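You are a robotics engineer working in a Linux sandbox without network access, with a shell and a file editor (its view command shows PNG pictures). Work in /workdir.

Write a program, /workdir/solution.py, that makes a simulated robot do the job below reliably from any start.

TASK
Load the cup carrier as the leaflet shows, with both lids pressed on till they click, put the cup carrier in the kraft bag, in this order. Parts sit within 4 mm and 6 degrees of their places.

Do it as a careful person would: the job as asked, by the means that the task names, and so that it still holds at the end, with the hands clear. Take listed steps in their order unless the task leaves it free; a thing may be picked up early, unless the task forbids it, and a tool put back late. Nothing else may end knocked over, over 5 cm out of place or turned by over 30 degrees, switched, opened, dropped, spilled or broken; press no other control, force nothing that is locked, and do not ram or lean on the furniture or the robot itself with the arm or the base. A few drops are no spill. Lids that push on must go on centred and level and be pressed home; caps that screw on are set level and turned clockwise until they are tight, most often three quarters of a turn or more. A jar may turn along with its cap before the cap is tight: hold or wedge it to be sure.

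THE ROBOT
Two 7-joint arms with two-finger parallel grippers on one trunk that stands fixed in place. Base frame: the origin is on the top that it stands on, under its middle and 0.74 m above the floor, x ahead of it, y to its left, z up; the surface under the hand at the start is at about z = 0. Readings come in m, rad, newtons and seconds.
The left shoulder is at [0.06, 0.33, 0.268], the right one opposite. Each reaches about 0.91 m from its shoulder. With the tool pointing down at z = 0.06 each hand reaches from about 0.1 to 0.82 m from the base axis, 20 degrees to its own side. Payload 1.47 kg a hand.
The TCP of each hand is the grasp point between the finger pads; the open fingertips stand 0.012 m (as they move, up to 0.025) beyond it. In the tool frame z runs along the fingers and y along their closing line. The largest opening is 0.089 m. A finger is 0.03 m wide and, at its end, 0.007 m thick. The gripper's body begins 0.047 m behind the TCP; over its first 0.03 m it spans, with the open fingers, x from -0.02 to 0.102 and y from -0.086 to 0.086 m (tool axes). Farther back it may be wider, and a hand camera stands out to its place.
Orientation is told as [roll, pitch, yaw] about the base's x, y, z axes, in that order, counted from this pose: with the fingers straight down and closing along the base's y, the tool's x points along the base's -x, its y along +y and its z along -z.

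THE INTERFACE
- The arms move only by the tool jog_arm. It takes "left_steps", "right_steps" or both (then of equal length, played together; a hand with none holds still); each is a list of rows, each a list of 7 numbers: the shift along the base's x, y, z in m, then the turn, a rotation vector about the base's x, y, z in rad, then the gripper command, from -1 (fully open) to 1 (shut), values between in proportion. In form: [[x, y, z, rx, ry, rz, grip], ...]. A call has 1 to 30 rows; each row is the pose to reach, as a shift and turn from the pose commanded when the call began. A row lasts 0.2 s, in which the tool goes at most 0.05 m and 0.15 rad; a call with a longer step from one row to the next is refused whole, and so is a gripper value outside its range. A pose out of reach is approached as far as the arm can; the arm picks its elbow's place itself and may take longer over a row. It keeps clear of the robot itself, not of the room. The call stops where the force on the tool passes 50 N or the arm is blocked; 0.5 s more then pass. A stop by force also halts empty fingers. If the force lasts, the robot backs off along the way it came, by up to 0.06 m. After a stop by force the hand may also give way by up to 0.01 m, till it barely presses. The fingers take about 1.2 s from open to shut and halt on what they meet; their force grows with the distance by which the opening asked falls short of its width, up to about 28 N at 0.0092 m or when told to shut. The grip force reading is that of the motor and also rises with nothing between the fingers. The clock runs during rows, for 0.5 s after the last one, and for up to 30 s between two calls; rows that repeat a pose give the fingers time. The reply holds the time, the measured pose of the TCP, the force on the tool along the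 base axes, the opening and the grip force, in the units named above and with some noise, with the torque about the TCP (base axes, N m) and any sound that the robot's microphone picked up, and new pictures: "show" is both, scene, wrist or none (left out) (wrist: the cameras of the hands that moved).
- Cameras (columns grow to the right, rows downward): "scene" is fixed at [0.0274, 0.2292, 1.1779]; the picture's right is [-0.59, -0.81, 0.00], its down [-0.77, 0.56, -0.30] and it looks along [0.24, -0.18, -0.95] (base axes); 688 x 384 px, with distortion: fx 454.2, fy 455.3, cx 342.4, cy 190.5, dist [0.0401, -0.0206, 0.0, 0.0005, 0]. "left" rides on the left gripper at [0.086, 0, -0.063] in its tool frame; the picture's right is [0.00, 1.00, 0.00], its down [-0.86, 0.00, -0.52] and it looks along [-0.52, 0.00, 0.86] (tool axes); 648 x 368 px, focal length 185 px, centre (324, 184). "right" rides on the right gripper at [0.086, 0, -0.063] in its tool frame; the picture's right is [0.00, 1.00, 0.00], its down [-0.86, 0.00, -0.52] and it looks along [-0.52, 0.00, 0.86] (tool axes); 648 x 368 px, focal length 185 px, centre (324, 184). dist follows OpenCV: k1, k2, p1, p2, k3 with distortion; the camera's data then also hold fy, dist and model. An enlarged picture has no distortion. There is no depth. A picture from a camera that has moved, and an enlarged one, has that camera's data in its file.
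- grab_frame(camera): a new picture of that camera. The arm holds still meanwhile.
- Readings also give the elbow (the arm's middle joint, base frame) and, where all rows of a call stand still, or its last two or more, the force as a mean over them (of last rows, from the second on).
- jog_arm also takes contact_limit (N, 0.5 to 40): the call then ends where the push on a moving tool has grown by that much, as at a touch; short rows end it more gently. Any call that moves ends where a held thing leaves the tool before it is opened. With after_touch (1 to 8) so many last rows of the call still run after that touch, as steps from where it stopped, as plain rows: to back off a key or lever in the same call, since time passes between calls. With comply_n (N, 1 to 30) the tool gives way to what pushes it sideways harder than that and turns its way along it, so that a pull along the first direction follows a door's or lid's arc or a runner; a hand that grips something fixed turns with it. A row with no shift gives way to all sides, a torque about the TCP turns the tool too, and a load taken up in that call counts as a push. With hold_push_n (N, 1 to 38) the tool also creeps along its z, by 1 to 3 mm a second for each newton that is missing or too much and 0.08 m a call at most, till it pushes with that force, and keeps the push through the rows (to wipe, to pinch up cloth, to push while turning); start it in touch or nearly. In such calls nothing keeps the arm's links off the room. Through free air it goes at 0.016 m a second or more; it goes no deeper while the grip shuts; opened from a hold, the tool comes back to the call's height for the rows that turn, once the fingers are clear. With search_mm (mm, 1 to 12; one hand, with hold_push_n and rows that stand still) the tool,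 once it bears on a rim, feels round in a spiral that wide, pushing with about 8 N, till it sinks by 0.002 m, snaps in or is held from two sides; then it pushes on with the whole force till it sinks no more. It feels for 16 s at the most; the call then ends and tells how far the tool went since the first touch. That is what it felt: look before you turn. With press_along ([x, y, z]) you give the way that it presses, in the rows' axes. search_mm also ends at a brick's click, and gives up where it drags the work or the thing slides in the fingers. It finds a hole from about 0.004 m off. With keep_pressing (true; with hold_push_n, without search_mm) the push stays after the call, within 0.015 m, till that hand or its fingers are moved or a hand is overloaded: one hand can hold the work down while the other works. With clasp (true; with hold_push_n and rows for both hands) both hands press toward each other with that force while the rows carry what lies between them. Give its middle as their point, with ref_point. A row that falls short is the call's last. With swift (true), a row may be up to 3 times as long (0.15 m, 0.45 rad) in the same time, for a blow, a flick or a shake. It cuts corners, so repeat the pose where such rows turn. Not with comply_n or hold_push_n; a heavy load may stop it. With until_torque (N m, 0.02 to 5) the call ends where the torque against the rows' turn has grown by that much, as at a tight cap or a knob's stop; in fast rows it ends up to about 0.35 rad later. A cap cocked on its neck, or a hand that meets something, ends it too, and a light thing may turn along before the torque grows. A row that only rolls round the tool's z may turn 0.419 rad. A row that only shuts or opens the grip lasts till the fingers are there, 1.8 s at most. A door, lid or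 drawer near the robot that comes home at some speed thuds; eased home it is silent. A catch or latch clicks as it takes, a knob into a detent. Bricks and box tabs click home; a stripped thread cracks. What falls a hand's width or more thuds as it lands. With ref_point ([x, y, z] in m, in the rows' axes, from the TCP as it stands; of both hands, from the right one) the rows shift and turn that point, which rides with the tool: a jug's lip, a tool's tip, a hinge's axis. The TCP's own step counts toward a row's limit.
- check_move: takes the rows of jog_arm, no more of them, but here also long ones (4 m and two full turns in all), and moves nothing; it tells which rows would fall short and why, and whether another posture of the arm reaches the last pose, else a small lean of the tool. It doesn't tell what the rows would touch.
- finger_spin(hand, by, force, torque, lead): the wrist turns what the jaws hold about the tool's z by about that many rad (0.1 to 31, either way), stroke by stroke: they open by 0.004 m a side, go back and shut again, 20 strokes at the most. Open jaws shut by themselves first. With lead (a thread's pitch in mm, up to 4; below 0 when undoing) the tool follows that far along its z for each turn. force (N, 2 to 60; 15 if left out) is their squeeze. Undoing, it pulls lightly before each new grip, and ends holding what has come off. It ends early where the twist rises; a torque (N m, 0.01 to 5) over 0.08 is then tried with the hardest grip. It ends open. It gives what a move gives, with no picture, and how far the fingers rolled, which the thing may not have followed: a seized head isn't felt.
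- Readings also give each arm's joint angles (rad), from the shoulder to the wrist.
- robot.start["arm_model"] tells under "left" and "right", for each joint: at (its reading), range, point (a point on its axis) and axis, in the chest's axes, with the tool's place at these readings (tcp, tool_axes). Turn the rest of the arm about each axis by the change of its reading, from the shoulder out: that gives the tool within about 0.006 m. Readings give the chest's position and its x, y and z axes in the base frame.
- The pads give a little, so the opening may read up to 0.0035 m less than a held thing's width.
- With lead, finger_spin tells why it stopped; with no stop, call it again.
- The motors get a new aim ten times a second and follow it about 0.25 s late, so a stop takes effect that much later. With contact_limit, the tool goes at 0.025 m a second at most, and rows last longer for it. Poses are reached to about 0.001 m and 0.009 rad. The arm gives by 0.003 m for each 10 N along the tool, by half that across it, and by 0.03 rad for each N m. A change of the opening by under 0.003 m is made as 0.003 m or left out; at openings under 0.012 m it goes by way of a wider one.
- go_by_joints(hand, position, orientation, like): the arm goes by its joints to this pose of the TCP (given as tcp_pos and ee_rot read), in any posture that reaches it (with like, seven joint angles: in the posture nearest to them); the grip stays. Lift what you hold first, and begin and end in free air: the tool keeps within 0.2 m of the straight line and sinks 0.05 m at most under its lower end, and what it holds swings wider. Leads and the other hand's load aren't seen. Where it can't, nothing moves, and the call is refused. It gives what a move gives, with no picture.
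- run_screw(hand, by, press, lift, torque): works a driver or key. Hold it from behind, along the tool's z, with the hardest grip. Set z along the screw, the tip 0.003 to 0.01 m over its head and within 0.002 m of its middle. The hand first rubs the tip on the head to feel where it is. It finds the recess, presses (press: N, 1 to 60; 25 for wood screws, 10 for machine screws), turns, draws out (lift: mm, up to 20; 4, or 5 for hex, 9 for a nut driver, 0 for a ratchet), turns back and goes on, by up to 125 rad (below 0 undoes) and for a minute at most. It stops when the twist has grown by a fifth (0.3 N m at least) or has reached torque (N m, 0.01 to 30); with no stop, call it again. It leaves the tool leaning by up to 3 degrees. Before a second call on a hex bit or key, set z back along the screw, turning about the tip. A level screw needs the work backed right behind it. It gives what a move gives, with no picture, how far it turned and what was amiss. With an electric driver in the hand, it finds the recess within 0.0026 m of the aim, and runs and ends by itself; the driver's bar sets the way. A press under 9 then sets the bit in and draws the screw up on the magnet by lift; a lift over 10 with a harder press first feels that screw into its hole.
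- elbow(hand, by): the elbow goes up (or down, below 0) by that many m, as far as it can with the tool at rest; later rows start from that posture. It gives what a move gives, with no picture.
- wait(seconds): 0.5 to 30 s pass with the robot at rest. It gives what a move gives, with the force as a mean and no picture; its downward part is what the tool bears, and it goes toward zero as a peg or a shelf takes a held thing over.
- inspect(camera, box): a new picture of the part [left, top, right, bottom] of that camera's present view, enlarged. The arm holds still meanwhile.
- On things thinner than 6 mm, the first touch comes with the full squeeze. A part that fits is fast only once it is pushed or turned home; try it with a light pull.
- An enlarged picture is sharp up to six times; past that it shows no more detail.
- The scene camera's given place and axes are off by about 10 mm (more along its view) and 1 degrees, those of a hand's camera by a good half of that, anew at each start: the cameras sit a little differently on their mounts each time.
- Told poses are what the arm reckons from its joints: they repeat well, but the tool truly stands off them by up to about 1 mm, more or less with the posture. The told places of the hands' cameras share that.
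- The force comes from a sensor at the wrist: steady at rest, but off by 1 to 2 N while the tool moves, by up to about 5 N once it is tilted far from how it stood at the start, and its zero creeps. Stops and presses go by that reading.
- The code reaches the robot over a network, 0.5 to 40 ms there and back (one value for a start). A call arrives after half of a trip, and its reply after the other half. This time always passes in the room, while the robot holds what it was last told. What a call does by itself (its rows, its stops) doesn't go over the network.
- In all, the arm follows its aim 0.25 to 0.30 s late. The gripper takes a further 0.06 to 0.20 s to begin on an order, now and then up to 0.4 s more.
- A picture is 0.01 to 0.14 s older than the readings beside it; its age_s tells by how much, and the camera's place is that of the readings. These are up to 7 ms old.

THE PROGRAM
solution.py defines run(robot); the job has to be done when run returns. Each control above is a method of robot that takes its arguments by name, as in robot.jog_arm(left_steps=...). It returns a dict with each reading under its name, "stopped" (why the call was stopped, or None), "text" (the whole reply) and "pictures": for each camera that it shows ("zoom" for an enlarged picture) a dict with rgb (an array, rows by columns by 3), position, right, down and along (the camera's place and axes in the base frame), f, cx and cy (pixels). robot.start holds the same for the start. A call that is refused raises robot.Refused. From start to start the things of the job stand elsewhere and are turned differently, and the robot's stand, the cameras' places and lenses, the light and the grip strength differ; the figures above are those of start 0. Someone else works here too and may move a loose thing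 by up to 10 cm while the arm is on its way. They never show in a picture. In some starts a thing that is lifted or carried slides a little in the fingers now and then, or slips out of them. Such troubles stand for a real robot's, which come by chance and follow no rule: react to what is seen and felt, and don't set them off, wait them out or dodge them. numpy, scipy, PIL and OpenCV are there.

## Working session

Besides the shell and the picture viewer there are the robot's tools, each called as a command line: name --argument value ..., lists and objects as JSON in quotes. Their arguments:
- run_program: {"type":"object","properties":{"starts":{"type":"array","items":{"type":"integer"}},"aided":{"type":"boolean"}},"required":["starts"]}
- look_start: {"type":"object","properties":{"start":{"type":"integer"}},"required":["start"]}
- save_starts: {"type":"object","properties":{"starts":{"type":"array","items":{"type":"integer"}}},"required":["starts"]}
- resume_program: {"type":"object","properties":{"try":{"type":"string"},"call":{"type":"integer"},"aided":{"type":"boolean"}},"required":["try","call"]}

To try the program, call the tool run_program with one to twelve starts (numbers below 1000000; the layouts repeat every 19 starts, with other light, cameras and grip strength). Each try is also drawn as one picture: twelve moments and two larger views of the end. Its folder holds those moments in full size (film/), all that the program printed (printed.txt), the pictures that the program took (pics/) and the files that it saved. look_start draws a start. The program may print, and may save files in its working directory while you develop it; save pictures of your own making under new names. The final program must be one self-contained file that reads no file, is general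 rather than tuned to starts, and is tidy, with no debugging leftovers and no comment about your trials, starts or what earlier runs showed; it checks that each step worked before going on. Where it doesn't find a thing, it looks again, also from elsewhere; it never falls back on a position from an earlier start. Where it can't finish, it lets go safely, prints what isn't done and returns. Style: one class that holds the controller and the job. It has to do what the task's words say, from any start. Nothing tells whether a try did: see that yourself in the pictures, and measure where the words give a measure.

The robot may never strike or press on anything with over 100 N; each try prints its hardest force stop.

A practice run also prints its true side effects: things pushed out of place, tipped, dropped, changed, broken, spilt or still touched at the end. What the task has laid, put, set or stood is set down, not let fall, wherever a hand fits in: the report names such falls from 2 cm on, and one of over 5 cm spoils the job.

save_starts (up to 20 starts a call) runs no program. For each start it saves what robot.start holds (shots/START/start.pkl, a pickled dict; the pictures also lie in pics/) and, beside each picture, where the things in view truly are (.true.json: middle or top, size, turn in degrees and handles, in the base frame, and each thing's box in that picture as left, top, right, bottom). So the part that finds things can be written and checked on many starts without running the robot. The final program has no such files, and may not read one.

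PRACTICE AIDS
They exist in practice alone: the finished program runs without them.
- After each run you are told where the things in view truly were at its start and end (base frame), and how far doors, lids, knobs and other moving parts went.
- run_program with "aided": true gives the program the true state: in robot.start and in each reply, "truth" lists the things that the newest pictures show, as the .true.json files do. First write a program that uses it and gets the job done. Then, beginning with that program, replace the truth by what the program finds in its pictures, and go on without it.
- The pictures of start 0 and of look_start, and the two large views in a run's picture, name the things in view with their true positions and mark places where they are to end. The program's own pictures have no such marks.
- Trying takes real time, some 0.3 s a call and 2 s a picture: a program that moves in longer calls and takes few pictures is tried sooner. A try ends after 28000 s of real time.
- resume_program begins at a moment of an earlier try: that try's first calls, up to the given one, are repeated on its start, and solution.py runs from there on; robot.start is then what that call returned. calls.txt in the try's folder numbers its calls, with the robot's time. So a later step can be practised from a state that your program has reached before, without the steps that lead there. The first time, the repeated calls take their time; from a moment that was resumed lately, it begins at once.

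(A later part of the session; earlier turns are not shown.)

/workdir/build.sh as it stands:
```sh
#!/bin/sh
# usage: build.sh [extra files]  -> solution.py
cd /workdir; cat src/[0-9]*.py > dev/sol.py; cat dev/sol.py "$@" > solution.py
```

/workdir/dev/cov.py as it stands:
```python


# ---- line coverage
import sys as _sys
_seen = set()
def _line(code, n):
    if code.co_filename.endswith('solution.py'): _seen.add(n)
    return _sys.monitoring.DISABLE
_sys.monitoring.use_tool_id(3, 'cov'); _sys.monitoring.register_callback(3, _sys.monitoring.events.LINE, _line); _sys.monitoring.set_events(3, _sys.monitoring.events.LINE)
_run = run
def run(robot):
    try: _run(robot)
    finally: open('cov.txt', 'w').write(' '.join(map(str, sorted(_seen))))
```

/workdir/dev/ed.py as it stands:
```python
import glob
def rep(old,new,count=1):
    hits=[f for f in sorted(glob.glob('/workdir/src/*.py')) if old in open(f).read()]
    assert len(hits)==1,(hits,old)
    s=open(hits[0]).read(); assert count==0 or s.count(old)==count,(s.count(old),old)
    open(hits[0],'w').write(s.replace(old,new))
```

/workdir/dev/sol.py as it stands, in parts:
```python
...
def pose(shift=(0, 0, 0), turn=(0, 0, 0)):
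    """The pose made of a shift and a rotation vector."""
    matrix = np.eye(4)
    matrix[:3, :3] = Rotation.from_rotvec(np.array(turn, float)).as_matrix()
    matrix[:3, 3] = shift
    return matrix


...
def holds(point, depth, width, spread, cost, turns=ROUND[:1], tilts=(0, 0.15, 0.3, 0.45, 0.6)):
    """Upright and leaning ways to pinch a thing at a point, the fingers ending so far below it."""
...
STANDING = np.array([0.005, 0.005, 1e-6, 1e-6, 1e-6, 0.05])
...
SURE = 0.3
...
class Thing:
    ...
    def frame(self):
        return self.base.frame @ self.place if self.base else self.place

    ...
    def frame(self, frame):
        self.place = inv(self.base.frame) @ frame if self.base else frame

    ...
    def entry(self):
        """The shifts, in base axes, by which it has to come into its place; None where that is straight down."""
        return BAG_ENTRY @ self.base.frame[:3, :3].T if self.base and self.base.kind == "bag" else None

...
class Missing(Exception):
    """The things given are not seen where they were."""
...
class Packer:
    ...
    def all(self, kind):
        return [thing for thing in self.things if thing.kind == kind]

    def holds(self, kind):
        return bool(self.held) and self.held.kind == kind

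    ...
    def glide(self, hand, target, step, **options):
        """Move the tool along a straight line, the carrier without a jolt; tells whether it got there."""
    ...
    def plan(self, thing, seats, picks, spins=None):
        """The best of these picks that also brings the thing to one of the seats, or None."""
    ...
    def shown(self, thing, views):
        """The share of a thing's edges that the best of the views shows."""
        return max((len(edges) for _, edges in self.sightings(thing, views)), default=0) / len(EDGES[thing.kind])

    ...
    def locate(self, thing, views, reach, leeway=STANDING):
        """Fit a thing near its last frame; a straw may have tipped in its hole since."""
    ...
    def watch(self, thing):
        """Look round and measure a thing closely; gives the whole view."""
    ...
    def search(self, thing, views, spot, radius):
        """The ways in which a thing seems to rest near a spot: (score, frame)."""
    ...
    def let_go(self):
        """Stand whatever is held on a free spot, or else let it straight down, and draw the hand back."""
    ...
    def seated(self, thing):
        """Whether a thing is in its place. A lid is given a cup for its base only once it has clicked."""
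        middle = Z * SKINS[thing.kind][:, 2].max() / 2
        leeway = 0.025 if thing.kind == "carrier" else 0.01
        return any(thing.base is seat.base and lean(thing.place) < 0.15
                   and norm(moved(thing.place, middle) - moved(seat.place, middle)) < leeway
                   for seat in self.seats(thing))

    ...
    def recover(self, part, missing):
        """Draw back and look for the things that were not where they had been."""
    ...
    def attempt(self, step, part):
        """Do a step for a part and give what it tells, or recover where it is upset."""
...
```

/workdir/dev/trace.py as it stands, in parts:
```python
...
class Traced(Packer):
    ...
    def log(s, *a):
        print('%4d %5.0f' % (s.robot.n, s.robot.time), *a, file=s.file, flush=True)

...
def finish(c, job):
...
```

```bash
cd /workdir && cat > /tmp/e5.py <<'EOF'
import sys; sys.path[:0]=['/workdir/dev']
from ed import rep
rep('''    def confirm(self, thing, views, reach, leeway=STANDING):
''','''    def confirm(self, thing, views, reach, leeway=STANDING, sure=SURE):
''')
rep('''        if self.locate(thing, views, reach, leeway) > SURE - 0.08 * (thing.kind == "bag"):
''','''        if self.locate(thing, views, reach, leeway) > sure:
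''')
rep('''                if not self.confirm(other, [view], 0.006):
                    missing.append(other)
''','''                # Seen in passing, the bag agrees poorly; seen from right above, a shifted one still half agrees.
                sure = SURE if other.kind != "bag" else SURE + 0.08 if other is thing else SURE - 0.08
                if not self.confirm(other, [view], 0.006, sure=sure):
                    missing.append(other)
''')
rep('''        for shift in [] if seat.entry is None else seat.entry[1:3]:
            if not self.glide(hand, pose(shift) @ plan.place.tool, 0.01):
                return False
''','''        if seat.entry is not None:
            self.watch(base)
            if not all(self.glide(hand, pose(shift) @ plan.place.tool, 0.01) for shift in seat.entry[1:3]):
                return False
''')
EOF
python3 /tmp/e5.py; cat > /tmp/x6.py <<'EOF'


class BagTest(Traced):
    def undone(s):
        return [t for t in s.all('carrier') if not s.seated(t)]

    def straighten_straws(s):
        return True

    def confirm(s, thing, views, reach, leeway=STANDING, sure=SURE):
        if thing.kind == 'bag':
            b = thing.frame; sh = s.shown(thing, views); q = s.locate(thing, views, reach); thing.frame = b
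            s.log('  BAG shown %.2f q %.2f sure %.2f' % (sh, q, sure))
        return super().confirm(thing, views, reach, leeway, sure)

    def take(s, plan):
        r = super().take(plan)
        if r and plan.seat.base and not getattr(s, 'once', 0):
            s.once = 1; rng = np.random.default_rng(int(s.robot.start['pictures']['left']['rgb'].sum())); a = rng.uniform(0, 6.3)
            d = rng.uniform(0.04, 0.08) * np.array([np.cos(a), np.sin(a), 0]); print('bag belief off', d * 1e3)
            bag = s.all('bag')[0]; bag.frame = pose(d) @ bag.frame
            raise Missing()
        return r


def run(robot):
    c = BagTest(robot); finish(c, c.work)
EOF
./build.sh dev/trace.py /tmp/x6.py dev/cov.py; awk 'length>120' dev/sol.py
```

```text
(no output)
```

run_program --starts '[120,122,124,126,128,130]' --aided true

```text
start 120: the program ran to its end; ended at 629 s after 251 calls; force stops 0; side effects: order bag is still touched; picture: runs/078_start120/film.png
truly, at the start (base frame, m): cup carrier middle [0.322, -0.068, 0.089], turned 141.0 degrees; black tea cup middle [0.285, 0.234, 0.058], turned -123.0 degrees; syrup vial middle [0.179, 0.235, 0.035], turned 143.0 degrees; green tea cup middle [0.388, 0.15, 0.058], turned -106.0 degrees; syrup vial middle [0.328, 0.444, 0.035], turned -121.0 degrees; paper-wrapped straw middle [0.33, 0.335, 0.08], turned -90.0 degrees; paper-wrapped straw middle [0.28, 0.335, 0.08], turned -90.0 degrees; napkin bundle middle [0.205, 0.335, 0.05], turned -180.0 degrees; sip lid middle [0.032, 0.184, 0.01], turned -131.0 degrees; sip lid middle [0.401, 0.264, 0.01], turned -3.0 degrees; kraft bag middle [0.259, -0.31, 0.075]
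truly, at the end (base frame, m): cup carrier middle [0.294, -0.083, 0.089], turned -6.0 degrees; black tea cup middle [0.285, 0.234, 0.058], turned -123.0 degrees; syrup vial middle [0.179, 0.235, 0.035], turned 143.0 degrees; green tea cup middle [0.388, 0.15, 0.058], turned -106.0 degrees; syrup vial middle [0.328, 0.444, 0.035], turned -121.0 degrees; paper-wrapped straw middle [0.33, 0.335, 0.08], turned -90.0 degrees; paper-wrapped straw middle [0.28, 0.335, 0.08], turned -90.0 degrees; napkin bundle middle [0.205, 0.335, 0.05], turned -180.0 degrees; sip lid middle [0.032, 0.184, 0.01], turned -131.0 degrees; sip lid middle [0.401, 0.264, 0.01], turned -3.0 degrees; kraft bag middle [0.239, -0.283, 0.067]
bag belief off [ 41.2 -44.2   0. ]
not in carrier 124
shifted carrier 137
not in carrier 162
find again bag 163
Stopped, since a bag is nowhere to be seen. Not in place: carrier.

start 122: the program ran to its end; ended at 493 s after 385 calls; force stops 0; side effects: order bag was pushed out of place; picture: runs/078_start122/film.png
truly, at the start (base frame, m): cup carrier middle [0.325, -0.205, 0.089], turned -54.0 degrees; black tea cup middle [0.21, 0.291, 0.058], turned 32.0 degrees; syrup vial middle [0.416, 0.217, 0.035], turned 80.0 degrees; green tea cup middle [0.306, -0.016, 0.058], turned 8.0 degrees; syrup vial middle [0.415, 0.124, 0.035], turned 33.0 degrees; paper-wrapped straw middle [0.272, 0.17, 0.08], turned -102.0 degrees; paper-wrapped straw middle [0.223, 0.181, 0.08], turned -102.0 degrees; napkin bundle middle [0.15, 0.197, 0.05], turned 168.0 degrees; sip lid middle [0.164, -0.001, 0.01], turned 160.0 degrees; sip lid middle [0.29, 0.079, 0.01], turned -62.0 degrees; kraft bag middle [0.259, -0.46, 0.075]
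truly, at the end (base frame, m): cup carrier middle [0.261, -0.395, 0.093], turned -90.0 degrees; black tea cup middle [0.21, 0.291, 0.058], turned 32.0 degrees; syrup vial middle [0.416, 0.217, 0.035], turned 80.0 degrees; green tea cup middle [0.306, -0.016, 0.058], turned 8.0 degrees; syrup vial middle [0.415, 0.124, 0.035], turned 33.0 degrees; paper-wrapped straw middle [0.272, 0.17, 0.08], turned -102.0 degrees; paper-wrapped straw middle [0.223, 0.181, 0.08], turned -102.0 degrees; napkin bundle middle [0.15, 0.197, 0.05], turned 168.0 degrees; sip lid middle [0.164, -0.001, 0.01], turned 160.0 degrees; sip lid middle [0.29, 0.079, 0.01], turned -62.0 degrees; kraft bag middle [0.253, -0.386, 0.068]
bag belief off [-5.6 65.3  0. ]
not in carrier 123
find again bag 139
Stopped, since a bag is nowhere to be seen. Not in place: .

start 124: the program ran to its end; ended at 538 s after 254 calls; force stops 0; side effects: order bag is still touched; picture: runs/078_start124/film.png
truly, at the start (base frame, m): cup carrier middle [0.189, -0.148, 0.089], turned 74.0 degrees; black tea cup middle [0.345, -0.001, 0.058], turned 6.0 degrees; syrup vial middle [0.166, 0.313, 0.035], turned 154.0 degrees; green tea cup middle [0.413, 0.236, 0.058], turned 28.0 degrees; syrup vial middle [0.106, 0.05, 0.035], turned 164.0 degrees; paper-wrapped straw middle [0.293, 0.249, 0.08], turned -85.0 degrees; paper-wrapped straw middle [0.243, 0.245, 0.08], turned -85.0 degrees; napkin bundle middle [0.168, 0.238, 0.05], turned -175.0 degrees; sip lid middle [0.326, 0.11, 0.01], turned 15.0 degrees; sip lid middle [0.396, 0.383, 0.01], turned -28.0 degrees; kraft bag middle [0.259, -0.41, 0.075]
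truly, at the end (base frame, m): cup carrier middle [0.352, -0.122, 0.089], turned 150.0 degrees; syrup vial middle [0.166, 0.313, 0.035], turned 154.0 degrees; green tea cup middle [0.413, 0.236, 0.058], turned 28.0 degrees; syrup vial middle [0.106, 0.05, 0.035], turned 164.0 degrees; paper-wrapped straw middle [0.293, 0.249, 0.08], turned -85.0 degrees; paper-wrapped straw middle [0.243, 0.245, 0.08], turned -85.0 degrees; napkin bundle middle [0.168, 0.238, 0.05], turned -175.0 degrees; sip lid middle [0.396, 0.383, 0.01], turned -28.0 degrees; kraft bag middle [0.241, -0.434, 0.06]
find again carrier 112
bag belief off [-59.  -44.6   0. ]
not in carrier 158
not in carrier 170
find again bag 171
not in carrier 249
Stopped, since a bag is nowhere to be seen. Not in place: carrier.

start 126: the program ran to its end; ended at 782 s after 485 calls; force stops 0; side effects: carrier was dropped, not set down; cup carrier was let fall 18 cm into its place; picture: runs/078_start126/film.png
truly, at the start (base frame, m): cup carrier middle [0.287, -0.255, 0.089], turned 128.0 degrees; black tea cup middle [0.278, -0.087, 0.058], turned -111.0 degrees; syrup vial middle [0.387, 0.254, 0.035], turned -139.0 degrees; syrup vial middle [0.31, 0.237, 0.035], turned -160.0 degrees; paper-wrapped straw middle [0.376, 0.142, 0.08], turned -75.0 degrees; paper-wrapped straw middle [0.328, 0.128, 0.08], turned -75.0 degrees; napkin bundle middle [0.255, 0.109, 0.05], turned -165.0 degrees; sip lid middle [0.089, -0.165, 0.01], turned -157.0 degrees; sip lid middle [0.119, 0.044, 0.01], turned -6.0 degrees; kraft bag middle [0.259, -0.51, 0.075]
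truly, at the end (base frame, m): cup carrier middle [0.228, 0.09, 0.063], turned 25.0 degrees; black tea cup middle [0.278, -0.087, 0.058], turned -111.0 degrees; syrup vial middle [0.387, 0.254, 0.035], turned -139.0 degrees; green tea cup middle [-0.014, 0.202, 0.058], turned -95.0 degrees; syrup vial middle [0.31, 0.237, 0.035], turned -160.0 degrees; paper-wrapped straw middle [0.376, 0.142, 0.08], turned -75.0 degrees; paper-wrapped straw middle [0.328, 0.128, 0.08], turned -75.0 degrees; napkin bundle middle [0.255, 0.109, 0.05], turned -165.0 degrees; kraft bag middle [0.275, -0.52, 0.059]
bag belief off [ 53.8 -35.1   0. ]
not in carrier 121
shifted carrier 135
not in carrier 160
find again bag 161
find again carrier 220
Stopped, since a carrier is nowhere to be seen. Not in place: carrier.

start 128: the program ran to its end; ended at 290 s after 170 calls; force stops 0; side effects: none; picture: runs/078_start128/film.png
truly, at the start (base frame, m): cup carrier middle [0.147, -0.124, 0.089], turned -70.0 degrees; black tea cup middle [0.356, -0.148, 0.058], turned -57.0 degrees; syrup vial middle [0.409, 0.314, 0.035], turned 92.0 degrees; green tea cup middle [0.4, 0.098, 0.058], turned -91.0 degrees; syrup vial middle [0.158, 0.175, 0.035], turned 84.0 degrees; paper-wrapped straw middle [0.346, 0.248, 0.08], turned -88.0 degrees; paper-wrapped straw middle [0.296, 0.246, 0.08], turned -88.0 degrees; napkin bundle middle [0.221, 0.244, 0.05], turned -178.0 degrees; sip lid middle [0.24, 0.091, 0.01], turned -64.0 degrees; sip lid middle [0.242, 0.346, 0.01], turned -102.0 degrees; kraft bag middle [0.259, -0.41, 0.075]; leaflet middle [0.563, -0.078, 0.133], turned -92.0 degrees
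truly, at the end (base frame, m): cup carrier middle [0.216, -0.405, 0.089], turned -90.0 degrees; black tea cup middle [0.356, -0.148, 0.058], turned -57.0 degrees; syrup vial middle [0.409, 0.314, 0.035], turned 92.0 degrees; green tea cup middle [0.4, 0.098, 0.058], turned -91.0 degrees; syrup vial middle [0.158, 0.175, 0.035], turned 84.0 degrees; paper-wrapped straw middle [0.346, 0.248, 0.08], turned -88.0 degrees; paper-wrapped straw middle [0.296, 0.246, 0.08], turned -88.0 degrees; napkin bundle middle [0.221, 0.244, 0.05], turned -178.0 degrees; sip lid middle [0.24, 0.091, 0.01], turned -64.0 degrees; sip lid middle [0.242, 0.346, 0.01], turned -102.0 degrees; kraft bag middle [0.244, -0.413, 0.069]
bag belief off [-50.4   4.8   0. ]
find again bag 126
find again carrier 147
push carrier 168
Stopped, since no hand can bring a carrier to its place. Not in place: carrier.

start 130: the program ran to its end; ended at 524 s after 396 calls; force stops 0; side effects: order bag was pushed out of place; picture: runs/078_start130/film.png
truly, at the start (base frame, m): cup carrier middle [0.228, 0.124, 0.089], turned -20.0 degrees; black tea cup middle [0.317, 0.302, 0.058], turned -23.0 degrees; syrup vial middle [0.17, 0.686, 0.035], turned 77.0 degrees; green tea cup middle [0.346, 0.521, 0.058], turned 14.0 degrees; syrup vial middle [0.339, 0.388, 0.035], turned -17.0 degrees; paper-wrapped straw middle [0.269, 0.51, 0.08], turned -89.0 degrees; paper-wrapped straw middle [0.219, 0.509, 0.08], turned -89.0 degrees; napkin bundle middle [0.144, 0.508, 0.05], turned -179.0 degrees; sip lid middle [0.213, 0.359, 0.01], turned -163.0 degrees; sip lid middle [-0.008, 0.576, 0.01], turned -157.0 degrees; kraft bag middle [0.259, -0.11, 0.075]
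truly, at the end (base frame, m): cup carrier middle [0.309, -0.143, 0.089], turned -90.0 degrees; black tea cup middle [0.317, 0.302, 0.058], turned -23.0 degrees; syrup vial middle [0.17, 0.686, 0.035], turned 77.0 degrees; green tea cup middle [0.346, 0.521, 0.058], turned 14.0 degrees; syrup vial middle [0.339, 0.388, 0.035], turned -17.0 degrees; paper-wrapped straw middle [0.269, 0.51, 0.08], turned -89.0 degrees; paper-wrapped straw middle [0.219, 0.509, 0.08], turned -89.0 degrees; napkin bundle middle [0.144, 0.508, 0.05], turned -179.0 degrees; sip lid middle [0.213, 0.359, 0.01], turned -163.0 degrees; sip lid middle [-0.008, 0.576, 0.01], turned -157.0 degrees; kraft bag middle [0.172, -0.017, 0.056]
truly, parts that move: light switch rocker turns from -7 (shut) to 7 (open) degrees: 7 at the start, 7 to 7 on the way, 7 at the end
bag belief off [ 44.  -33.3   0. ]
not in carrier 125
find again bag 141
Stopped, since a bag is nowhere to be seen. Not in place: .
```

```bash
cd /workdir && for s in 120 122 128 130; do echo == $s; sed -n '/PUT carrier bag/,$p' runs/078_start$s/trace.txt | grep -v "wide\|snap#" | cut -c1-200 | head -30; done
```

```text
== 120
 111   178 PUT carrier bag width 0.0059
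 116   199   BAG shown 0.00 q 0.00 sure 0.38
 120   209   BAG shown 0.04 q 0.00 sure 0.38
 121   209    fit#6 HELD carrier q 0.86 d [ 3.5 -0.1  2.2] [ 0.1 -2.3  0.1] err [ 1.7  0.4 -0.6] tilt 2.3/2
 123   219    jog_arm stopped in row 21 (right hand): the force on the tool changed by as much as was asked; the commanded pose now  [] [ 289.8 -354.8  225.7] [0.1, -0.1, 1.0] 0.0059
 124   222    jog_arm stopped in row 13 (right hand): the force on the tool changed by as much as was asked; the commanded pose now  [] [ 289.8 -355.2  213.3] [-0.1, -0.1, 1.8] 0.0059
 124   222   NOT IN [ 309.4 -354.8   36.2] lean 0.2
 124   222   MISSING []
 125   229 PUT carrier None width 0.0059
 130   246    fit#7 HELD carrier q 0.82 d [ 3.   0.3 13.2] [-0.  -5.7 -0.3] err [-0.1  0.2  0.3] tilt 5.8/6
 132   256    jog_arm stopped in row 20 (right hand): the force on the tool changed by as much as was asked; the commanded pose now  [] [280.2 -41.7 190.9] [-0.1, 0.4, 0.7] 0.0059
 137   261    fit#9 zoom carrier q 0.90 n 312 d [0.1 0.4 0.2] [-0.  -0.  -0.1] err [ 0.7  1.  -0.3] tilt 0.0/0
 137   261   done [280.8 -20.    0. ] lean 0.0
 137   261 TAKE carrier right lean 17 margins 1.00 0.25 [280.8 -20.    0. ] -> bag
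 142   266    fit#11 zoom carrier q 0.88 n 310 d [0.  0.6 0.4] [-0.  -0.  -0.2] err [ 0.5  1.1 -0.1] tilt 0.0/0
 146   270    fit#13 zoom carrier q 0.87 n 300 d [0.1 0.5 0.1] [-0.  -0.  -0.2] err [ 0.4  1.3 -0.4] tilt 0.0/0
 150   285 PUT carrier bag width 0.0059
 154   299   BAG shown 0.00 q 0.00 sure 0.38
 158   310   BAG shown 0.04 q 0.00 sure 0.38
 159   310    fit#14 HELD carrier q 0.84 d [ 1.3 -0.2 -0.1] [ 0.  -0.4  0.1] err [ 1.6  0.3 -0.6] tilt 0.5/0
 161   321    jog_arm stopped in row 23 (right hand): the force on the tool changed by as much as was asked; the commanded pose now  [] [ 292.4 -354.6  210.2] [-0.1, 0.1, 0.7] 0.0059
 162   323    jog_arm stopped in row 7 (right hand): the force on the tool changed by as much as was asked; the commanded pose now l [] [ 291.6 -354.6  208.1] [0.0, 0.2, 1.3] 0.0059
 162   323   NOT IN [ 309.4 -355.1   33. ] lean 0.2
 162   323   MISSING ['bag']
 163   330 FIND AGAIN bag
 188   424   search 0.00 False 0s
 199   460   search 0.31 (array([ 262.5, -113.4,    0. ]), '0') 0s
 210   497   search 0.00 False 0s
 217   526   search 0.33 (array([ 348.9, -124.8,    0. ]), '0') 0s
 231   563   search 0.00 False 0s
== 122
 111   180 PUT carrier bag width 0.0060
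 115   194   BAG shown 0.00 q 0.00 sure 0.38
 119   205   BAG shown 0.09 q 0.28 sure 0.38
 120   205    fit#10 HELD carrier q 0.78 d [ 1.  -0.  -0.3] [ 0.1 -0.2  0. ] err [ 0.9  0.2 -0.4] tilt 0.4/0
 122   214    jog_arm stopped in row 16 (right hand): the force on the tool changed by as much as was asked; the commanded pose now  [] [ 245.2 -394.5  262.8] [0.5, -0.3, 0.4] 0.006
 123   217    jog_arm stopped in row 15 (right hand): the force on the tool changed by as much as was asked; the commanded pose now  [] [ 244.8 -394.2  230.7] [0.9, -0.2, 0.0] 0.006
 123   217   NOT IN [ 262.2 -395.1   55.7] lean 0.3
 123   217   MISSING []
 124   224 PUT carrier bag width 0.0060
 127   232   BAG shown 0.00 q 0.00 sure 0.38
 131   243   BAG shown 0.09 q 0.25 sure 0.38
 132   243    fit#11 HELD carrier q 0.78 d [-2.3 -0.  -3.5] [ 0. -0. -0.] err [1.1 0.4 0.1] tilt 0.4/0
 134   253    jog_arm stopped in row 21 (right hand): the force on the tool changed by as much as was asked; the commanded pose now  [] [ 246.3 -394.7  217.7] [1.0, -0.4, 0.0] 0.006
 135   259    jog_arm stopped in row 28 (right hand): the force on the tool changed by as much as was asked; the commanded pose now  [] [ 245.4 -394.4  173.6] [0.7, -0.1, 1.8] 0.006
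 139   264   BAG shown 0.68 q 0.16 sure 0.22
 139   264   MISSING ['bag']
 139   264 FIND AGAIN bag
 159   282   search 0.00 False 0s
 179   298   search 0.00 False 0s
 199   315   search 0.00 False 0s
 219   332   search 0.00 False 0s
 239   351   search 0.00 False 0s
 260   370   search 0.00 False 0s
 280   389   search 0.00 False 0s
 303   416   search 0.00 False 0s
 323   435   search 0.00 False 0s
 343   452   search 0.00 False 0s
 363   470   search 0.00 False 0s
 383   488   search 0.00 False 0s
 383   488   found False [0. 0. 0.] err [-3.3 -8.2  7. ] tilt 0.0/None [([0.253, -0.386, 0.068], None)]
== 128
 111   176 PUT carrier bag width 0.0060
 115   190   BAG shown 0.00 q 0.00 sure 0.38
 119   201   BAG shown 0.04 q 0.00 sure 0.38
 120   201    fit#4 HELD carrier q 0.80 d [3.4 0.2 6.9] [-0.  -4.4  0.1] err [ 1.  -0.5  0.2] tilt 4.4/5
 122   214    jog_arm stopped in row 30 (right hand): the force on the tool changed by as much as was asked; the commanded pose now  [] [ 198.3 -405.5  183. ] [-0.4, 0.4, 1.2] 0.006
 126   218   BAG shown 0.84 q 0.17 sure 0.22
 126   218   MISSING ['bag']
 126   218 FIND AGAIN bag
 146   236   search 0.40 (array([ 242.8, -413.7,   -0. ]), '0') 0s
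 147   238 FIND AGAIN carrier
 167   253   search 0.71 (array([ 216.4, -405.4,    0. ]), '0') 1s
 167   253   found True [-38.4   8.1  -1. ] err [ 0.4 -0.4 -0.5] tilt 0.0/0 [([0.216, -0.405, 0.089], 0)]
 168   256 PUSH carrier
== 130
 113   184 PUT carrier bag width 0.0061
 117   198   BAG shown 0.00 q 0.00 sure 0.38
 121   209   BAG shown 0.03 q 0.00 sure 0.38
 122   209    fit#8 HELD carrier q 0.79 d [0.6 0.4 0. ] [-0.1 -0.3  0.2] err [-0.4 -0.5 -0.8] tilt 0.3/0
 124   221    jog_arm stopped in row 25 (right hand): the force on the tool changed by as much as was asked; the commanded pose now  [] [ 292.3 -143.5  198.8] [-0.2, 0.5, 0.8] 0.0061
 125   223    jog_arm stopped in row 8 (right hand): the force on the tool changed by as much as was asked; the commanded pose now l [] [ 292.2 -143.8  194.3] [-0.9, 0.7, 1.4] 0.0061
 125   223   NOT IN [ 309.2 -143.6   19.2] lean 0.2
 125   223   MISSING []
 126   229 PUT carrier bag width 0.0061
 130   244   BAG shown 0.00 q 0.00 sure 0.38
 134   255   BAG shown 0.04 q 0.00 sure 0.38
 135   255    fit#9 HELD carrier q 0.81 d [ 0.2  0.3 -0. ] [ 0.1 -0.1  0.1] err [-1.  -0.6 -0.3] tilt 0.1/0
 141   272   BAG shown 0.64 q 0.14 sure 0.22
 141   272   MISSING ['bag']
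 141   272 FIND AGAIN bag
 161   291   search 0.00 False 0s
 181   307   search 0.00 False 0s
 201   324   search 0.00 False 0s
 221   341   search 0.00 False 0s
 241   358   search 0.00 False 0s
 264   385   search 0.00 False 0s
 287   411   search 0.00 False 0s
 310   438   search 0.00 False 0s
 330   454   search 0.00 False 0s
 352   478   search 0.00 False 0s
 374   500   search 0.00 False 0s
 394   518   search 0.00 False 0s
 394   518   found False [0. 0. 0.] err [ 125.  -127.3   19. ] tilt 0.0/None [([0.172, -0.017, 0.056], None)]
```

```bash
cd /workdir && cat > /tmp/t55.py <<'EOF'
import glob,re,collections,numpy as np
C=collections.Counter(); n=0; bagged=0
for p in sorted(glob.glob('runs/*/trace.txt')):
    L=open(p).read().split('\n'); n+=1; last=None; bagged+=any('PUT carrier bag' in l for l in L)
    if p.startswith('runs/078'): continue
    for i,l in enumerate(L):
        m=re.search(r' (TAKE|PUT|FORCED DROP|PUSH) (\w+)',l)
        if m: last=m.groups(); thud=False; stop=False
        if last and 'thud' in l: thud=True
        if last and 'left the tool' in l or 'slipp' in l: thud=True
        m=re.search(r'FIND AGAIN (\w+)',l)
        if m: kind=m.group(1)
        m=re.search(r'found True \[([^\]]*)\]',l)
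        if m and last:
            d=np.array(m.group(1).split(),float)
            if 30<np.hypot(*d[:2])<115 and abs(d[2])<2 and not thud and last[0] in('TAKE','PUT'):
                C[(last,kind)]+=1
                if last[1]!=kind or kind=='carrier': print(p,last,kind,d)
print(n,bagged); 
for k,v in sorted(C.items()): print(k,v)
EOF
python3 /tmp/t55.py
```

```text
runs/038_start46/trace.txt ('TAKE', 'vial') lid [-39.2 -13.6  -0. ]
runs/049_start91/trace.txt ('TAKE', 'vial') cup [-55.   39.4   0. ]
218 157
(('PUT', 'lid'), 'lid') 4
(('TAKE', 'cup'), 'cup') 13
(('TAKE', 'lid'), 'lid') 18
(('TAKE', 'vial'), 'cup') 1
(('TAKE', 'vial'), 'lid') 1
```

```bash
cd /workdir && cat > /tmp/e6.py <<'EOF'
import sys; sys.path[:0]=['/workdir/dev']
from ed import rep
rep('''    def confirm(self, thing, views, reach, leeway=STANDING, sure=SURE):
''','''    def confirm(self, thing, views, reach, leeway=STANDING):
''')
rep('''        if self.locate(thing, views, reach, leeway) > sure:
''','''        if self.locate(thing, views, reach, leeway) > SURE - 0.08 * (thing.kind == "bag"):
''')
rep('''                # Seen in passing, the bag agrees poorly; seen from right above, a shifted one still half agrees.
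                sure = SURE if other.kind != "bag" else SURE + 0.08 if other is thing else SURE - 0.08
                if not self.confirm(other, [view], 0.006, sure=sure):
                    missing.append(other)
''','''                if not self.confirm(other, [view], 0.006):
                    missing.append(other)
''')
rep('''        if seat.entry is not None:
            self.watch(base)
            if not all(self.glide(hand, pose(shift) @ plan.place.tool, 0.01) for shift in seat.entry[1:3]):
                return False
''','''        for shift in [] if seat.entry is None else seat.entry[1:3]:
            if not self.glide(hand, pose(shift) @ plan.place.tool, 0.01):
                return False
''')
rep('''            self.attempt(self.advance, part)
''','''            if part.kind == "carrier" and not self.held:
                # Once the carrier is in hand, it hides the bag.
                self.recover(part, self.all("bag"))
            self.attempt(self.advance, part)
''')
rep('''                before, needed = thing.frame, thing is part or thing.kind in ("carrier", "bag")
''','''                if thing.kind == "bag" and self.holds("carrier"):
                    self.let_go()
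                before, needed = thing.frame, thing is part or thing.kind in ("carrier", "bag")
''')
EOF
python3 /tmp/e6.py; cat > /tmp/x6.py <<'EOF'


class BagTest(Traced):
    def undone(s):
        return [t for t in s.all('carrier') if not s.seated(t)]

    def straighten_straws(s):
        return True

    def locate(s, thing, views, reach, leeway=STANDING):
        q = super().locate(thing, views, reach, leeway)
        if thing.kind == 'bag' and q: s.log('  BAG views %d shown %.2f q %.2f' % (len(views), s.shown(thing, views), q), thing.frame[:2, 3] * 1e3)
        return q

    def survey(s):
        super().survey()
        rng = np.random.default_rng(int(s.robot.start['pictures']['left']['rgb'].sum())); a = rng.uniform(0, 6.3)
        d = rng.uniform(0.01, 0.1) * np.array([np.cos(a), np.sin(a), 0]); print('bag belief off', d * 1e3)
        bag = s.all('bag')[0]; bag.frame = pose(d) @ bag.frame @ pose(turn=Z * rng.normal() * 0.1)


def run(robot):
    c = BagTest(robot); finish(c, c.work)
EOF
./build.sh dev/trace.py /tmp/x6.py dev/cov.py; awk 'length>120' dev/sol.py
```

```text
(no output)
```

run_program --starts '[120,122,124,126,128,130,118,117]' --aided true

```text
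start 120: the program ran to its end; ended at 251 s after 148 calls; force stops 0; side effects: none; picture: runs/079_start120/film.png
truly, at the start (base frame, m): cup carrier middle [0.322, -0.068, 0.089], turned 141.0 degrees; black tea cup middle [0.285, 0.234, 0.058], turned -123.0 degrees; syrup vial middle [0.179, 0.235, 0.035], turned 143.0 degrees; green tea cup middle [0.388, 0.15, 0.058], turned -106.0 degrees; syrup vial middle [0.328, 0.444, 0.035], turned -121.0 degrees; paper-wrapped straw middle [0.33, 0.335, 0.08], turned -90.0 degrees; paper-wrapped straw middle [0.28, 0.335, 0.08], turned -90.0 degrees; napkin bundle middle [0.205, 0.335, 0.05], turned -180.0 degrees; sip lid middle [0.032, 0.184, 0.01], turned -131.0 degrees; sip lid middle [0.401, 0.264, 0.01], turned -3.0 degrees; kraft bag middle [0.259, -0.31, 0.075]
truly, at the end (base frame, m): cup carrier middle [0.266, -0.31, 0.089], turned -90.0 degrees; black tea cup middle [0.285, 0.234, 0.058], turned -123.0 degrees; syrup vial middle [0.179, 0.235, 0.035], turned 143.0 degrees; green tea cup middle [0.388, 0.15, 0.058], turned -106.0 degrees; syrup vial middle [0.328, 0.444, 0.035], turned -121.0 degrees; paper-wrapped straw middle [0.33, 0.335, 0.08], turned -90.0 degrees; paper-wrapped straw middle [0.28, 0.335, 0.08], turned -90.0 degrees; napkin bundle middle [0.205, 0.335, 0.05], turned -180.0 degrees; sip lid middle [0.032, 0.184, 0.01], turned -131.0 degrees; sip lid middle [0.401, 0.264, 0.01], turned -3.0 degrees; kraft bag middle [0.253, -0.322, 0.07]
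bag belief off [ 38.2 -41.    0. ]
find again bag 96

start 122: the program ran to its end; ended at 246 s after 147 calls; force stops 0; side effects: none; picture: runs/079_start122/film.png
truly, at the start (base frame, m): cup carrier middle [0.325, -0.205, 0.089], turned -54.0 degrees; black tea cup middle [0.21, 0.291, 0.058], turned 32.0 degrees; syrup vial middle [0.416, 0.217, 0.035], turned 80.0 degrees; green tea cup middle [0.306, -0.016, 0.058], turned 8.0 degrees; syrup vial middle [0.415, 0.124, 0.035], turned 33.0 degrees; paper-wrapped straw middle [0.272, 0.17, 0.08], turned -102.0 degrees; paper-wrapped straw middle [0.223, 0.181, 0.08], turned -102.0 degrees; napkin bundle middle [0.15, 0.197, 0.05], turned 168.0 degrees; sip lid middle [0.164, -0.001, 0.01], turned 160.0 degrees; sip lid middle [0.29, 0.079, 0.01], turned -62.0 degrees; kraft bag middle [0.259, -0.46, 0.075]
truly, at the end (base frame, m): cup carrier middle [0.266, -0.46, 0.089], turned -90.0 degrees; black tea cup middle [0.21, 0.291, 0.058], turned 32.0 degrees; syrup vial middle [0.416, 0.217, 0.035], turned 80.0 degrees; green tea cup middle [0.306, -0.016, 0.058], turned 8.0 degrees; syrup vial middle [0.415, 0.124, 0.035], turned 33.0 degrees; paper-wrapped straw middle [0.272, 0.17, 0.08], turned -102.0 degrees; paper-wrapped straw middle [0.223, 0.181, 0.08], turned -102.0 degrees; napkin bundle middle [0.15, 0.197, 0.05], turned 168.0 degrees; sip lid middle [0.164, -0.001, 0.01], turned 160.0 degrees; sip lid middle [0.29, 0.079, 0.01], turned -62.0 degrees; kraft bag middle [0.261, -0.46, 0.075]
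bag belief off [-5.8 67.2  0. ]
find again bag 96

start 124: the program ran to its end; ended at 241 s after 146 calls; force stops 0; side effects: none; picture: runs/079_start124/film.png
truly, at the start (base frame, m): cup carrier middle [0.189, -0.148, 0.089], turned 74.0 degrees; black tea cup middle [0.345, -0.001, 0.058], turned 6.0 degrees; syrup vial middle [0.166, 0.313, 0.035], turned 154.0 degrees; green tea cup middle [0.413, 0.236, 0.058], turned 28.0 degrees; syrup vial middle [0.106, 0.05, 0.035], turned 164.0 degrees; paper-wrapped straw middle [0.293, 0.249, 0.08], turned -85.0 degrees; paper-wrapped straw middle [0.243, 0.245, 0.08], turned -85.0 degrees; napkin bundle middle [0.168, 0.238, 0.05], turned -175.0 degrees; sip lid middle [0.326, 0.11, 0.01], turned 15.0 degrees; sip lid middle [0.396, 0.383, 0.01], turned -28.0 degrees; kraft bag middle [0.259, -0.41, 0.075]
truly, at the end (base frame, m): cup carrier middle [0.267, -0.411, 0.089], turned -90.0 degrees; black tea cup middle [0.345, -0.001, 0.058], turned 6.0 degrees; syrup vial middle [0.166, 0.313, 0.035], turned 154.0 degrees; paper-wrapped straw middle [0.293, 0.249, 0.08], turned -85.0 degrees; paper-wrapped straw middle [0.243, 0.245, 0.08], turned -85.0 degrees; napkin bundle middle [0.168, 0.238, 0.05], turned -175.0 degrees; sip lid middle [0.396, 0.383, 0.01], turned -28.0 degrees; kraft bag middle [0.258, -0.41, 0.07]
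bag belief off [-68.9 -52.1   0. ]
find again bag 96

start 126: the program ran to its end; ended at 245 s after 147 calls; force stops 0; side effects: none; picture: runs/079_start126/film.png
truly, at the start (base frame, m): cup carrier middle [0.287, -0.255, 0.089], turned 128.0 degrees; black tea cup middle [0.278, -0.087, 0.058], turned -111.0 degrees; syrup vial middle [0.387, 0.254, 0.035], turned -139.0 degrees; syrup vial middle [0.31, 0.237, 0.035], turned -160.0 degrees; paper-wrapped straw middle [0.376, 0.142, 0.08], turned -75.0 degrees; paper-wrapped straw middle [0.328, 0.128, 0.08], turned -75.0 degrees; napkin bundle middle [0.255, 0.109, 0.05], turned -165.0 degrees; sip lid middle [0.089, -0.165, 0.01], turned -157.0 degrees; sip lid middle [0.119, 0.044, 0.01], turned -6.0 degrees; kraft bag middle [0.259, -0.51, 0.075]
truly, at the end (base frame, m): cup carrier middle [0.267, -0.51, 0.089], turned -90.0 degrees; black tea cup middle [0.278, -0.087, 0.058], turned -111.0 degrees; syrup vial middle [0.387, 0.254, 0.035], turned -139.0 degrees; green tea cup middle [-0.014, 0.202, 0.058], turned -95.0 degrees; syrup vial middle [0.31, 0.237, 0.035], turned -160.0 degrees; paper-wrapped straw middle [0.376, 0.142, 0.08], turned -75.0 degrees; paper-wrapped straw middle [0.328, 0.128, 0.08], turned -75.0 degrees; napkin bundle middle [0.255, 0.109, 0.05], turned -165.0 degrees; sip lid middle [0.089, -0.165, 0.01], turned -157.0 degrees; kraft bag middle [0.263, -0.512, 0.075]
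bag belief off [ 54.1 -35.3   0. ]
find again bag 96

start 128: the program ran to its end; ended at 242 s after 147 calls; force stops 0; side effects: none; picture: runs/079_start128/film.png
truly, at the start (base frame, m): cup carrier middle [0.147, -0.124, 0.089], turned -70.0 degrees; black tea cup middle [0.356, -0.148, 0.058], turned -57.0 degrees; syrup vial middle [0.409, 0.314, 0.035], turned 92.0 degrees; green tea cup middle [0.4, 0.098, 0.058], turned -91.0 degrees; syrup vial middle [0.158, 0.175, 0.035], turned 84.0 degrees; paper-wrapped straw middle [0.346, 0.248, 0.08], turned -88.0 degrees; paper-wrapped straw middle [0.296, 0.246, 0.08], turned -88.0 degrees; napkin bundle middle [0.221, 0.244, 0.05], turned -178.0 degrees; sip lid middle [0.24, 0.091, 0.01], turned -64.0 degrees; sip lid middle [0.242, 0.346, 0.01], turned -102.0 degrees; kraft bag middle [0.259, -0.41, 0.075]; leaflet middle [0.563, -0.078, 0.133], turned -92.0 degrees
truly, at the end (base frame, m): cup carrier middle [0.268, -0.41, 0.089], turned -90.0 degrees; black tea cup middle [0.356, -0.148, 0.058], turned -57.0 degrees; syrup vial middle [0.409, 0.314, 0.035], turned 92.0 degrees; green tea cup middle [0.4, 0.098, 0.058], turned -91.0 degrees; syrup vial middle [0.158, 0.175, 0.035], turned 84.0 degrees; paper-wrapped straw middle [0.346, 0.248, 0.08], turned -88.0 degrees; paper-wrapped straw middle [0.296, 0.246, 0.08], turned -88.0 degrees; napkin bundle middle [0.221, 0.244, 0.05], turned -178.0 degrees; sip lid middle [0.24, 0.091, 0.01], turned -64.0 degrees; sip lid middle [0.242, 0.346, 0.01], turned -102.0 degrees; kraft bag middle [0.257, -0.409, 0.075]
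bag belief off [-33.8   3.2   0. ]
find again bag 96

start 130: the program ran to its end; ended at 249 s after 148 calls; force stops 0; side effects: none; picture: runs/079_start130/film.png
truly, at the start (base frame, m): cup carrier middle [0.228, 0.124, 0.089], turned -20.0 degrees; black tea cup middle [0.317, 0.302, 0.058], turned -23.0 degrees; syrup vial middle [0.17, 0.686, 0.035], turned 77.0 degrees; green tea cup middle [0.346, 0.521, 0.058], turned 14.0 degrees; syrup vial middle [0.339, 0.388, 0.035], turned -17.0 degrees; paper-wrapped straw middle [0.269, 0.51, 0.08], turned -89.0 degrees; paper-wrapped straw middle [0.219, 0.509, 0.08], turned -89.0 degrees; napkin bundle middle [0.144, 0.508, 0.05], turned -179.0 degrees; sip lid middle [0.213, 0.359, 0.01], turned -163.0 degrees; sip lid middle [-0.008, 0.576, 0.01], turned -157.0 degrees; kraft bag middle [0.259, -0.11, 0.075]
truly, at the end (base frame, m): cup carrier middle [0.266, -0.11, 0.089], turned -90.0 degrees; black tea cup middle [0.317, 0.302, 0.058], turned -23.0 degrees; syrup vial middle [0.17, 0.686, 0.035], turned 77.0 degrees; green tea cup middle [0.346, 0.521, 0.058], turned 14.0 degrees; syrup vial middle [0.339, 0.388, 0.035], turned -17.0 degrees; paper-wrapped straw middle [0.269, 0.51, 0.08], turned -89.0 degrees; paper-wrapped straw middle [0.219, 0.509, 0.08], turned -89.0 degrees; napkin bundle middle [0.144, 0.508, 0.05], turned -179.0 degrees; sip lid middle [0.213, 0.359, 0.01], turned -163.0 degrees; sip lid middle [-0.008, 0.576, 0.01], turned -157.0 degrees; kraft bag middle [0.257, -0.112, 0.07]
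bag belief off [ 35.1 -26.6   0. ]
find again bag 97

start 118: the program ran to its end; ended at 220 s after 120 calls; force stops 0; side effects: none; picture: runs/079_start118/film.png
truly, at the start (base frame, m): cup carrier middle [0.37, -0.136, 0.089], turned 51.0 degrees; black tea cup middle [0.064, -0.073, 0.058], turned -42.0 degrees; syrup vial middle [0.12, 0.086, 0.035], turned 19.0 degrees; green tea cup middle [0.211, -0.102, 0.058], turned -24.0 degrees; syrup vial middle [0.24, 0.066, 0.035], turned -78.0 degrees; paper-wrapped straw middle [0.043, 0.172, 0.08], turned -60.0 degrees; paper-wrapped straw middle [0.0, 0.147, 0.08], turned -60.0 degrees; napkin bundle middle [-0.064, 0.109, 0.05], turned -150.0 degrees; sip lid middle [0.292, -0.006, 0.01], turned -129.0 degrees; sip lid middle [0.158, 0.19, 0.01], turned -42.0 degrees; kraft bag middle [0.473, -0.319, 0.075]; leaflet middle [0.415, 0.233, 0.133], turned -43.0 degrees
truly, at the end (base frame, m): cup carrier middle [0.477, -0.315, 0.089], turned -44.0 degrees; black tea cup middle [0.064, -0.073, 0.058], turned -42.0 degrees; syrup vial middle [0.12, 0.086, 0.035], turned 19.0 degrees; green tea cup middle [0.211, -0.102, 0.058], turned -24.0 degrees; syrup vial middle [0.24, 0.066, 0.035], turned -78.0 degrees; paper-wrapped straw middle [0.043, 0.172, 0.08], turned -60.0 degrees; paper-wrapped straw middle [0.0, 0.147, 0.08], turned -60.0 degrees; napkin bundle middle [-0.064, 0.109, 0.05], turned -150.0 degrees; sip lid middle [0.292, -0.006, 0.01], turned -129.0 degrees; sip lid middle [0.158, 0.19, 0.01], turned -42.0 degrees; kraft bag middle [0.473, -0.31, 0.075]
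bag belief off [18.6  1.7  0. ]
find again bag 67

start 117: the program ran to its end; ended at 311 s after 190 calls; force stops 0; side effects: none; picture: runs/079_start117/film.png
truly, at the start (base frame, m): cup carrier middle [0.237, 0.211, 0.089], turned 16.0 degrees; black tea cup middle [0.408, 0.359, 0.058], turned -55.0 degrees; syrup vial middle [0.078, 0.554, 0.035], turned 159.0 degrees; green tea cup middle [0.302, 0.668, 0.058], turned -52.0 degrees; syrup vial middle [0.129, 0.588, 0.035], turned 80.0 degrees; paper-wrapped straw middle [0.356, 0.529, 0.08], turned -59.0 degrees; paper-wrapped straw middle [0.314, 0.503, 0.08], turned -59.0 degrees; napkin bundle middle [0.249, 0.464, 0.05], turned -149.0 degrees; sip lid middle [0.177, 0.356, 0.01], turned -164.0 degrees; sip lid middle [0.077, 0.682, 0.01], turned 15.0 degrees; kraft bag middle [0.259, -0.11, 0.075]
truly, at the end (base frame, m): cup carrier middle [0.265, -0.11, 0.089], turned -90.0 degrees; black tea cup middle [0.408, 0.359, 0.058], turned -55.0 degrees; syrup vial middle [0.078, 0.554, 0.035], turned 159.0 degrees; green tea cup middle [0.302, 0.668, 0.058], turned -52.0 degrees; syrup vial middle [0.129, 0.588, 0.035], turned 80.0 degrees; paper-wrapped straw middle [0.356, 0.529, 0.08], turned -59.0 degrees; paper-wrapped straw middle [0.314, 0.503, 0.08], turned -59.0 degrees; napkin bundle middle [0.249, 0.464, 0.05], turned -149.0 degrees; sip lid middle [0.177, 0.356, 0.01], turned -164.0 degrees; sip lid middle [0.077, 0.682, 0.01], turned 15.0 degrees; kraft bag middle [0.265, -0.115, 0.07]
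bag belief off [-9.2 35.   0. ]
find again bag 94
shifted carrier 140
find again bag 140
```

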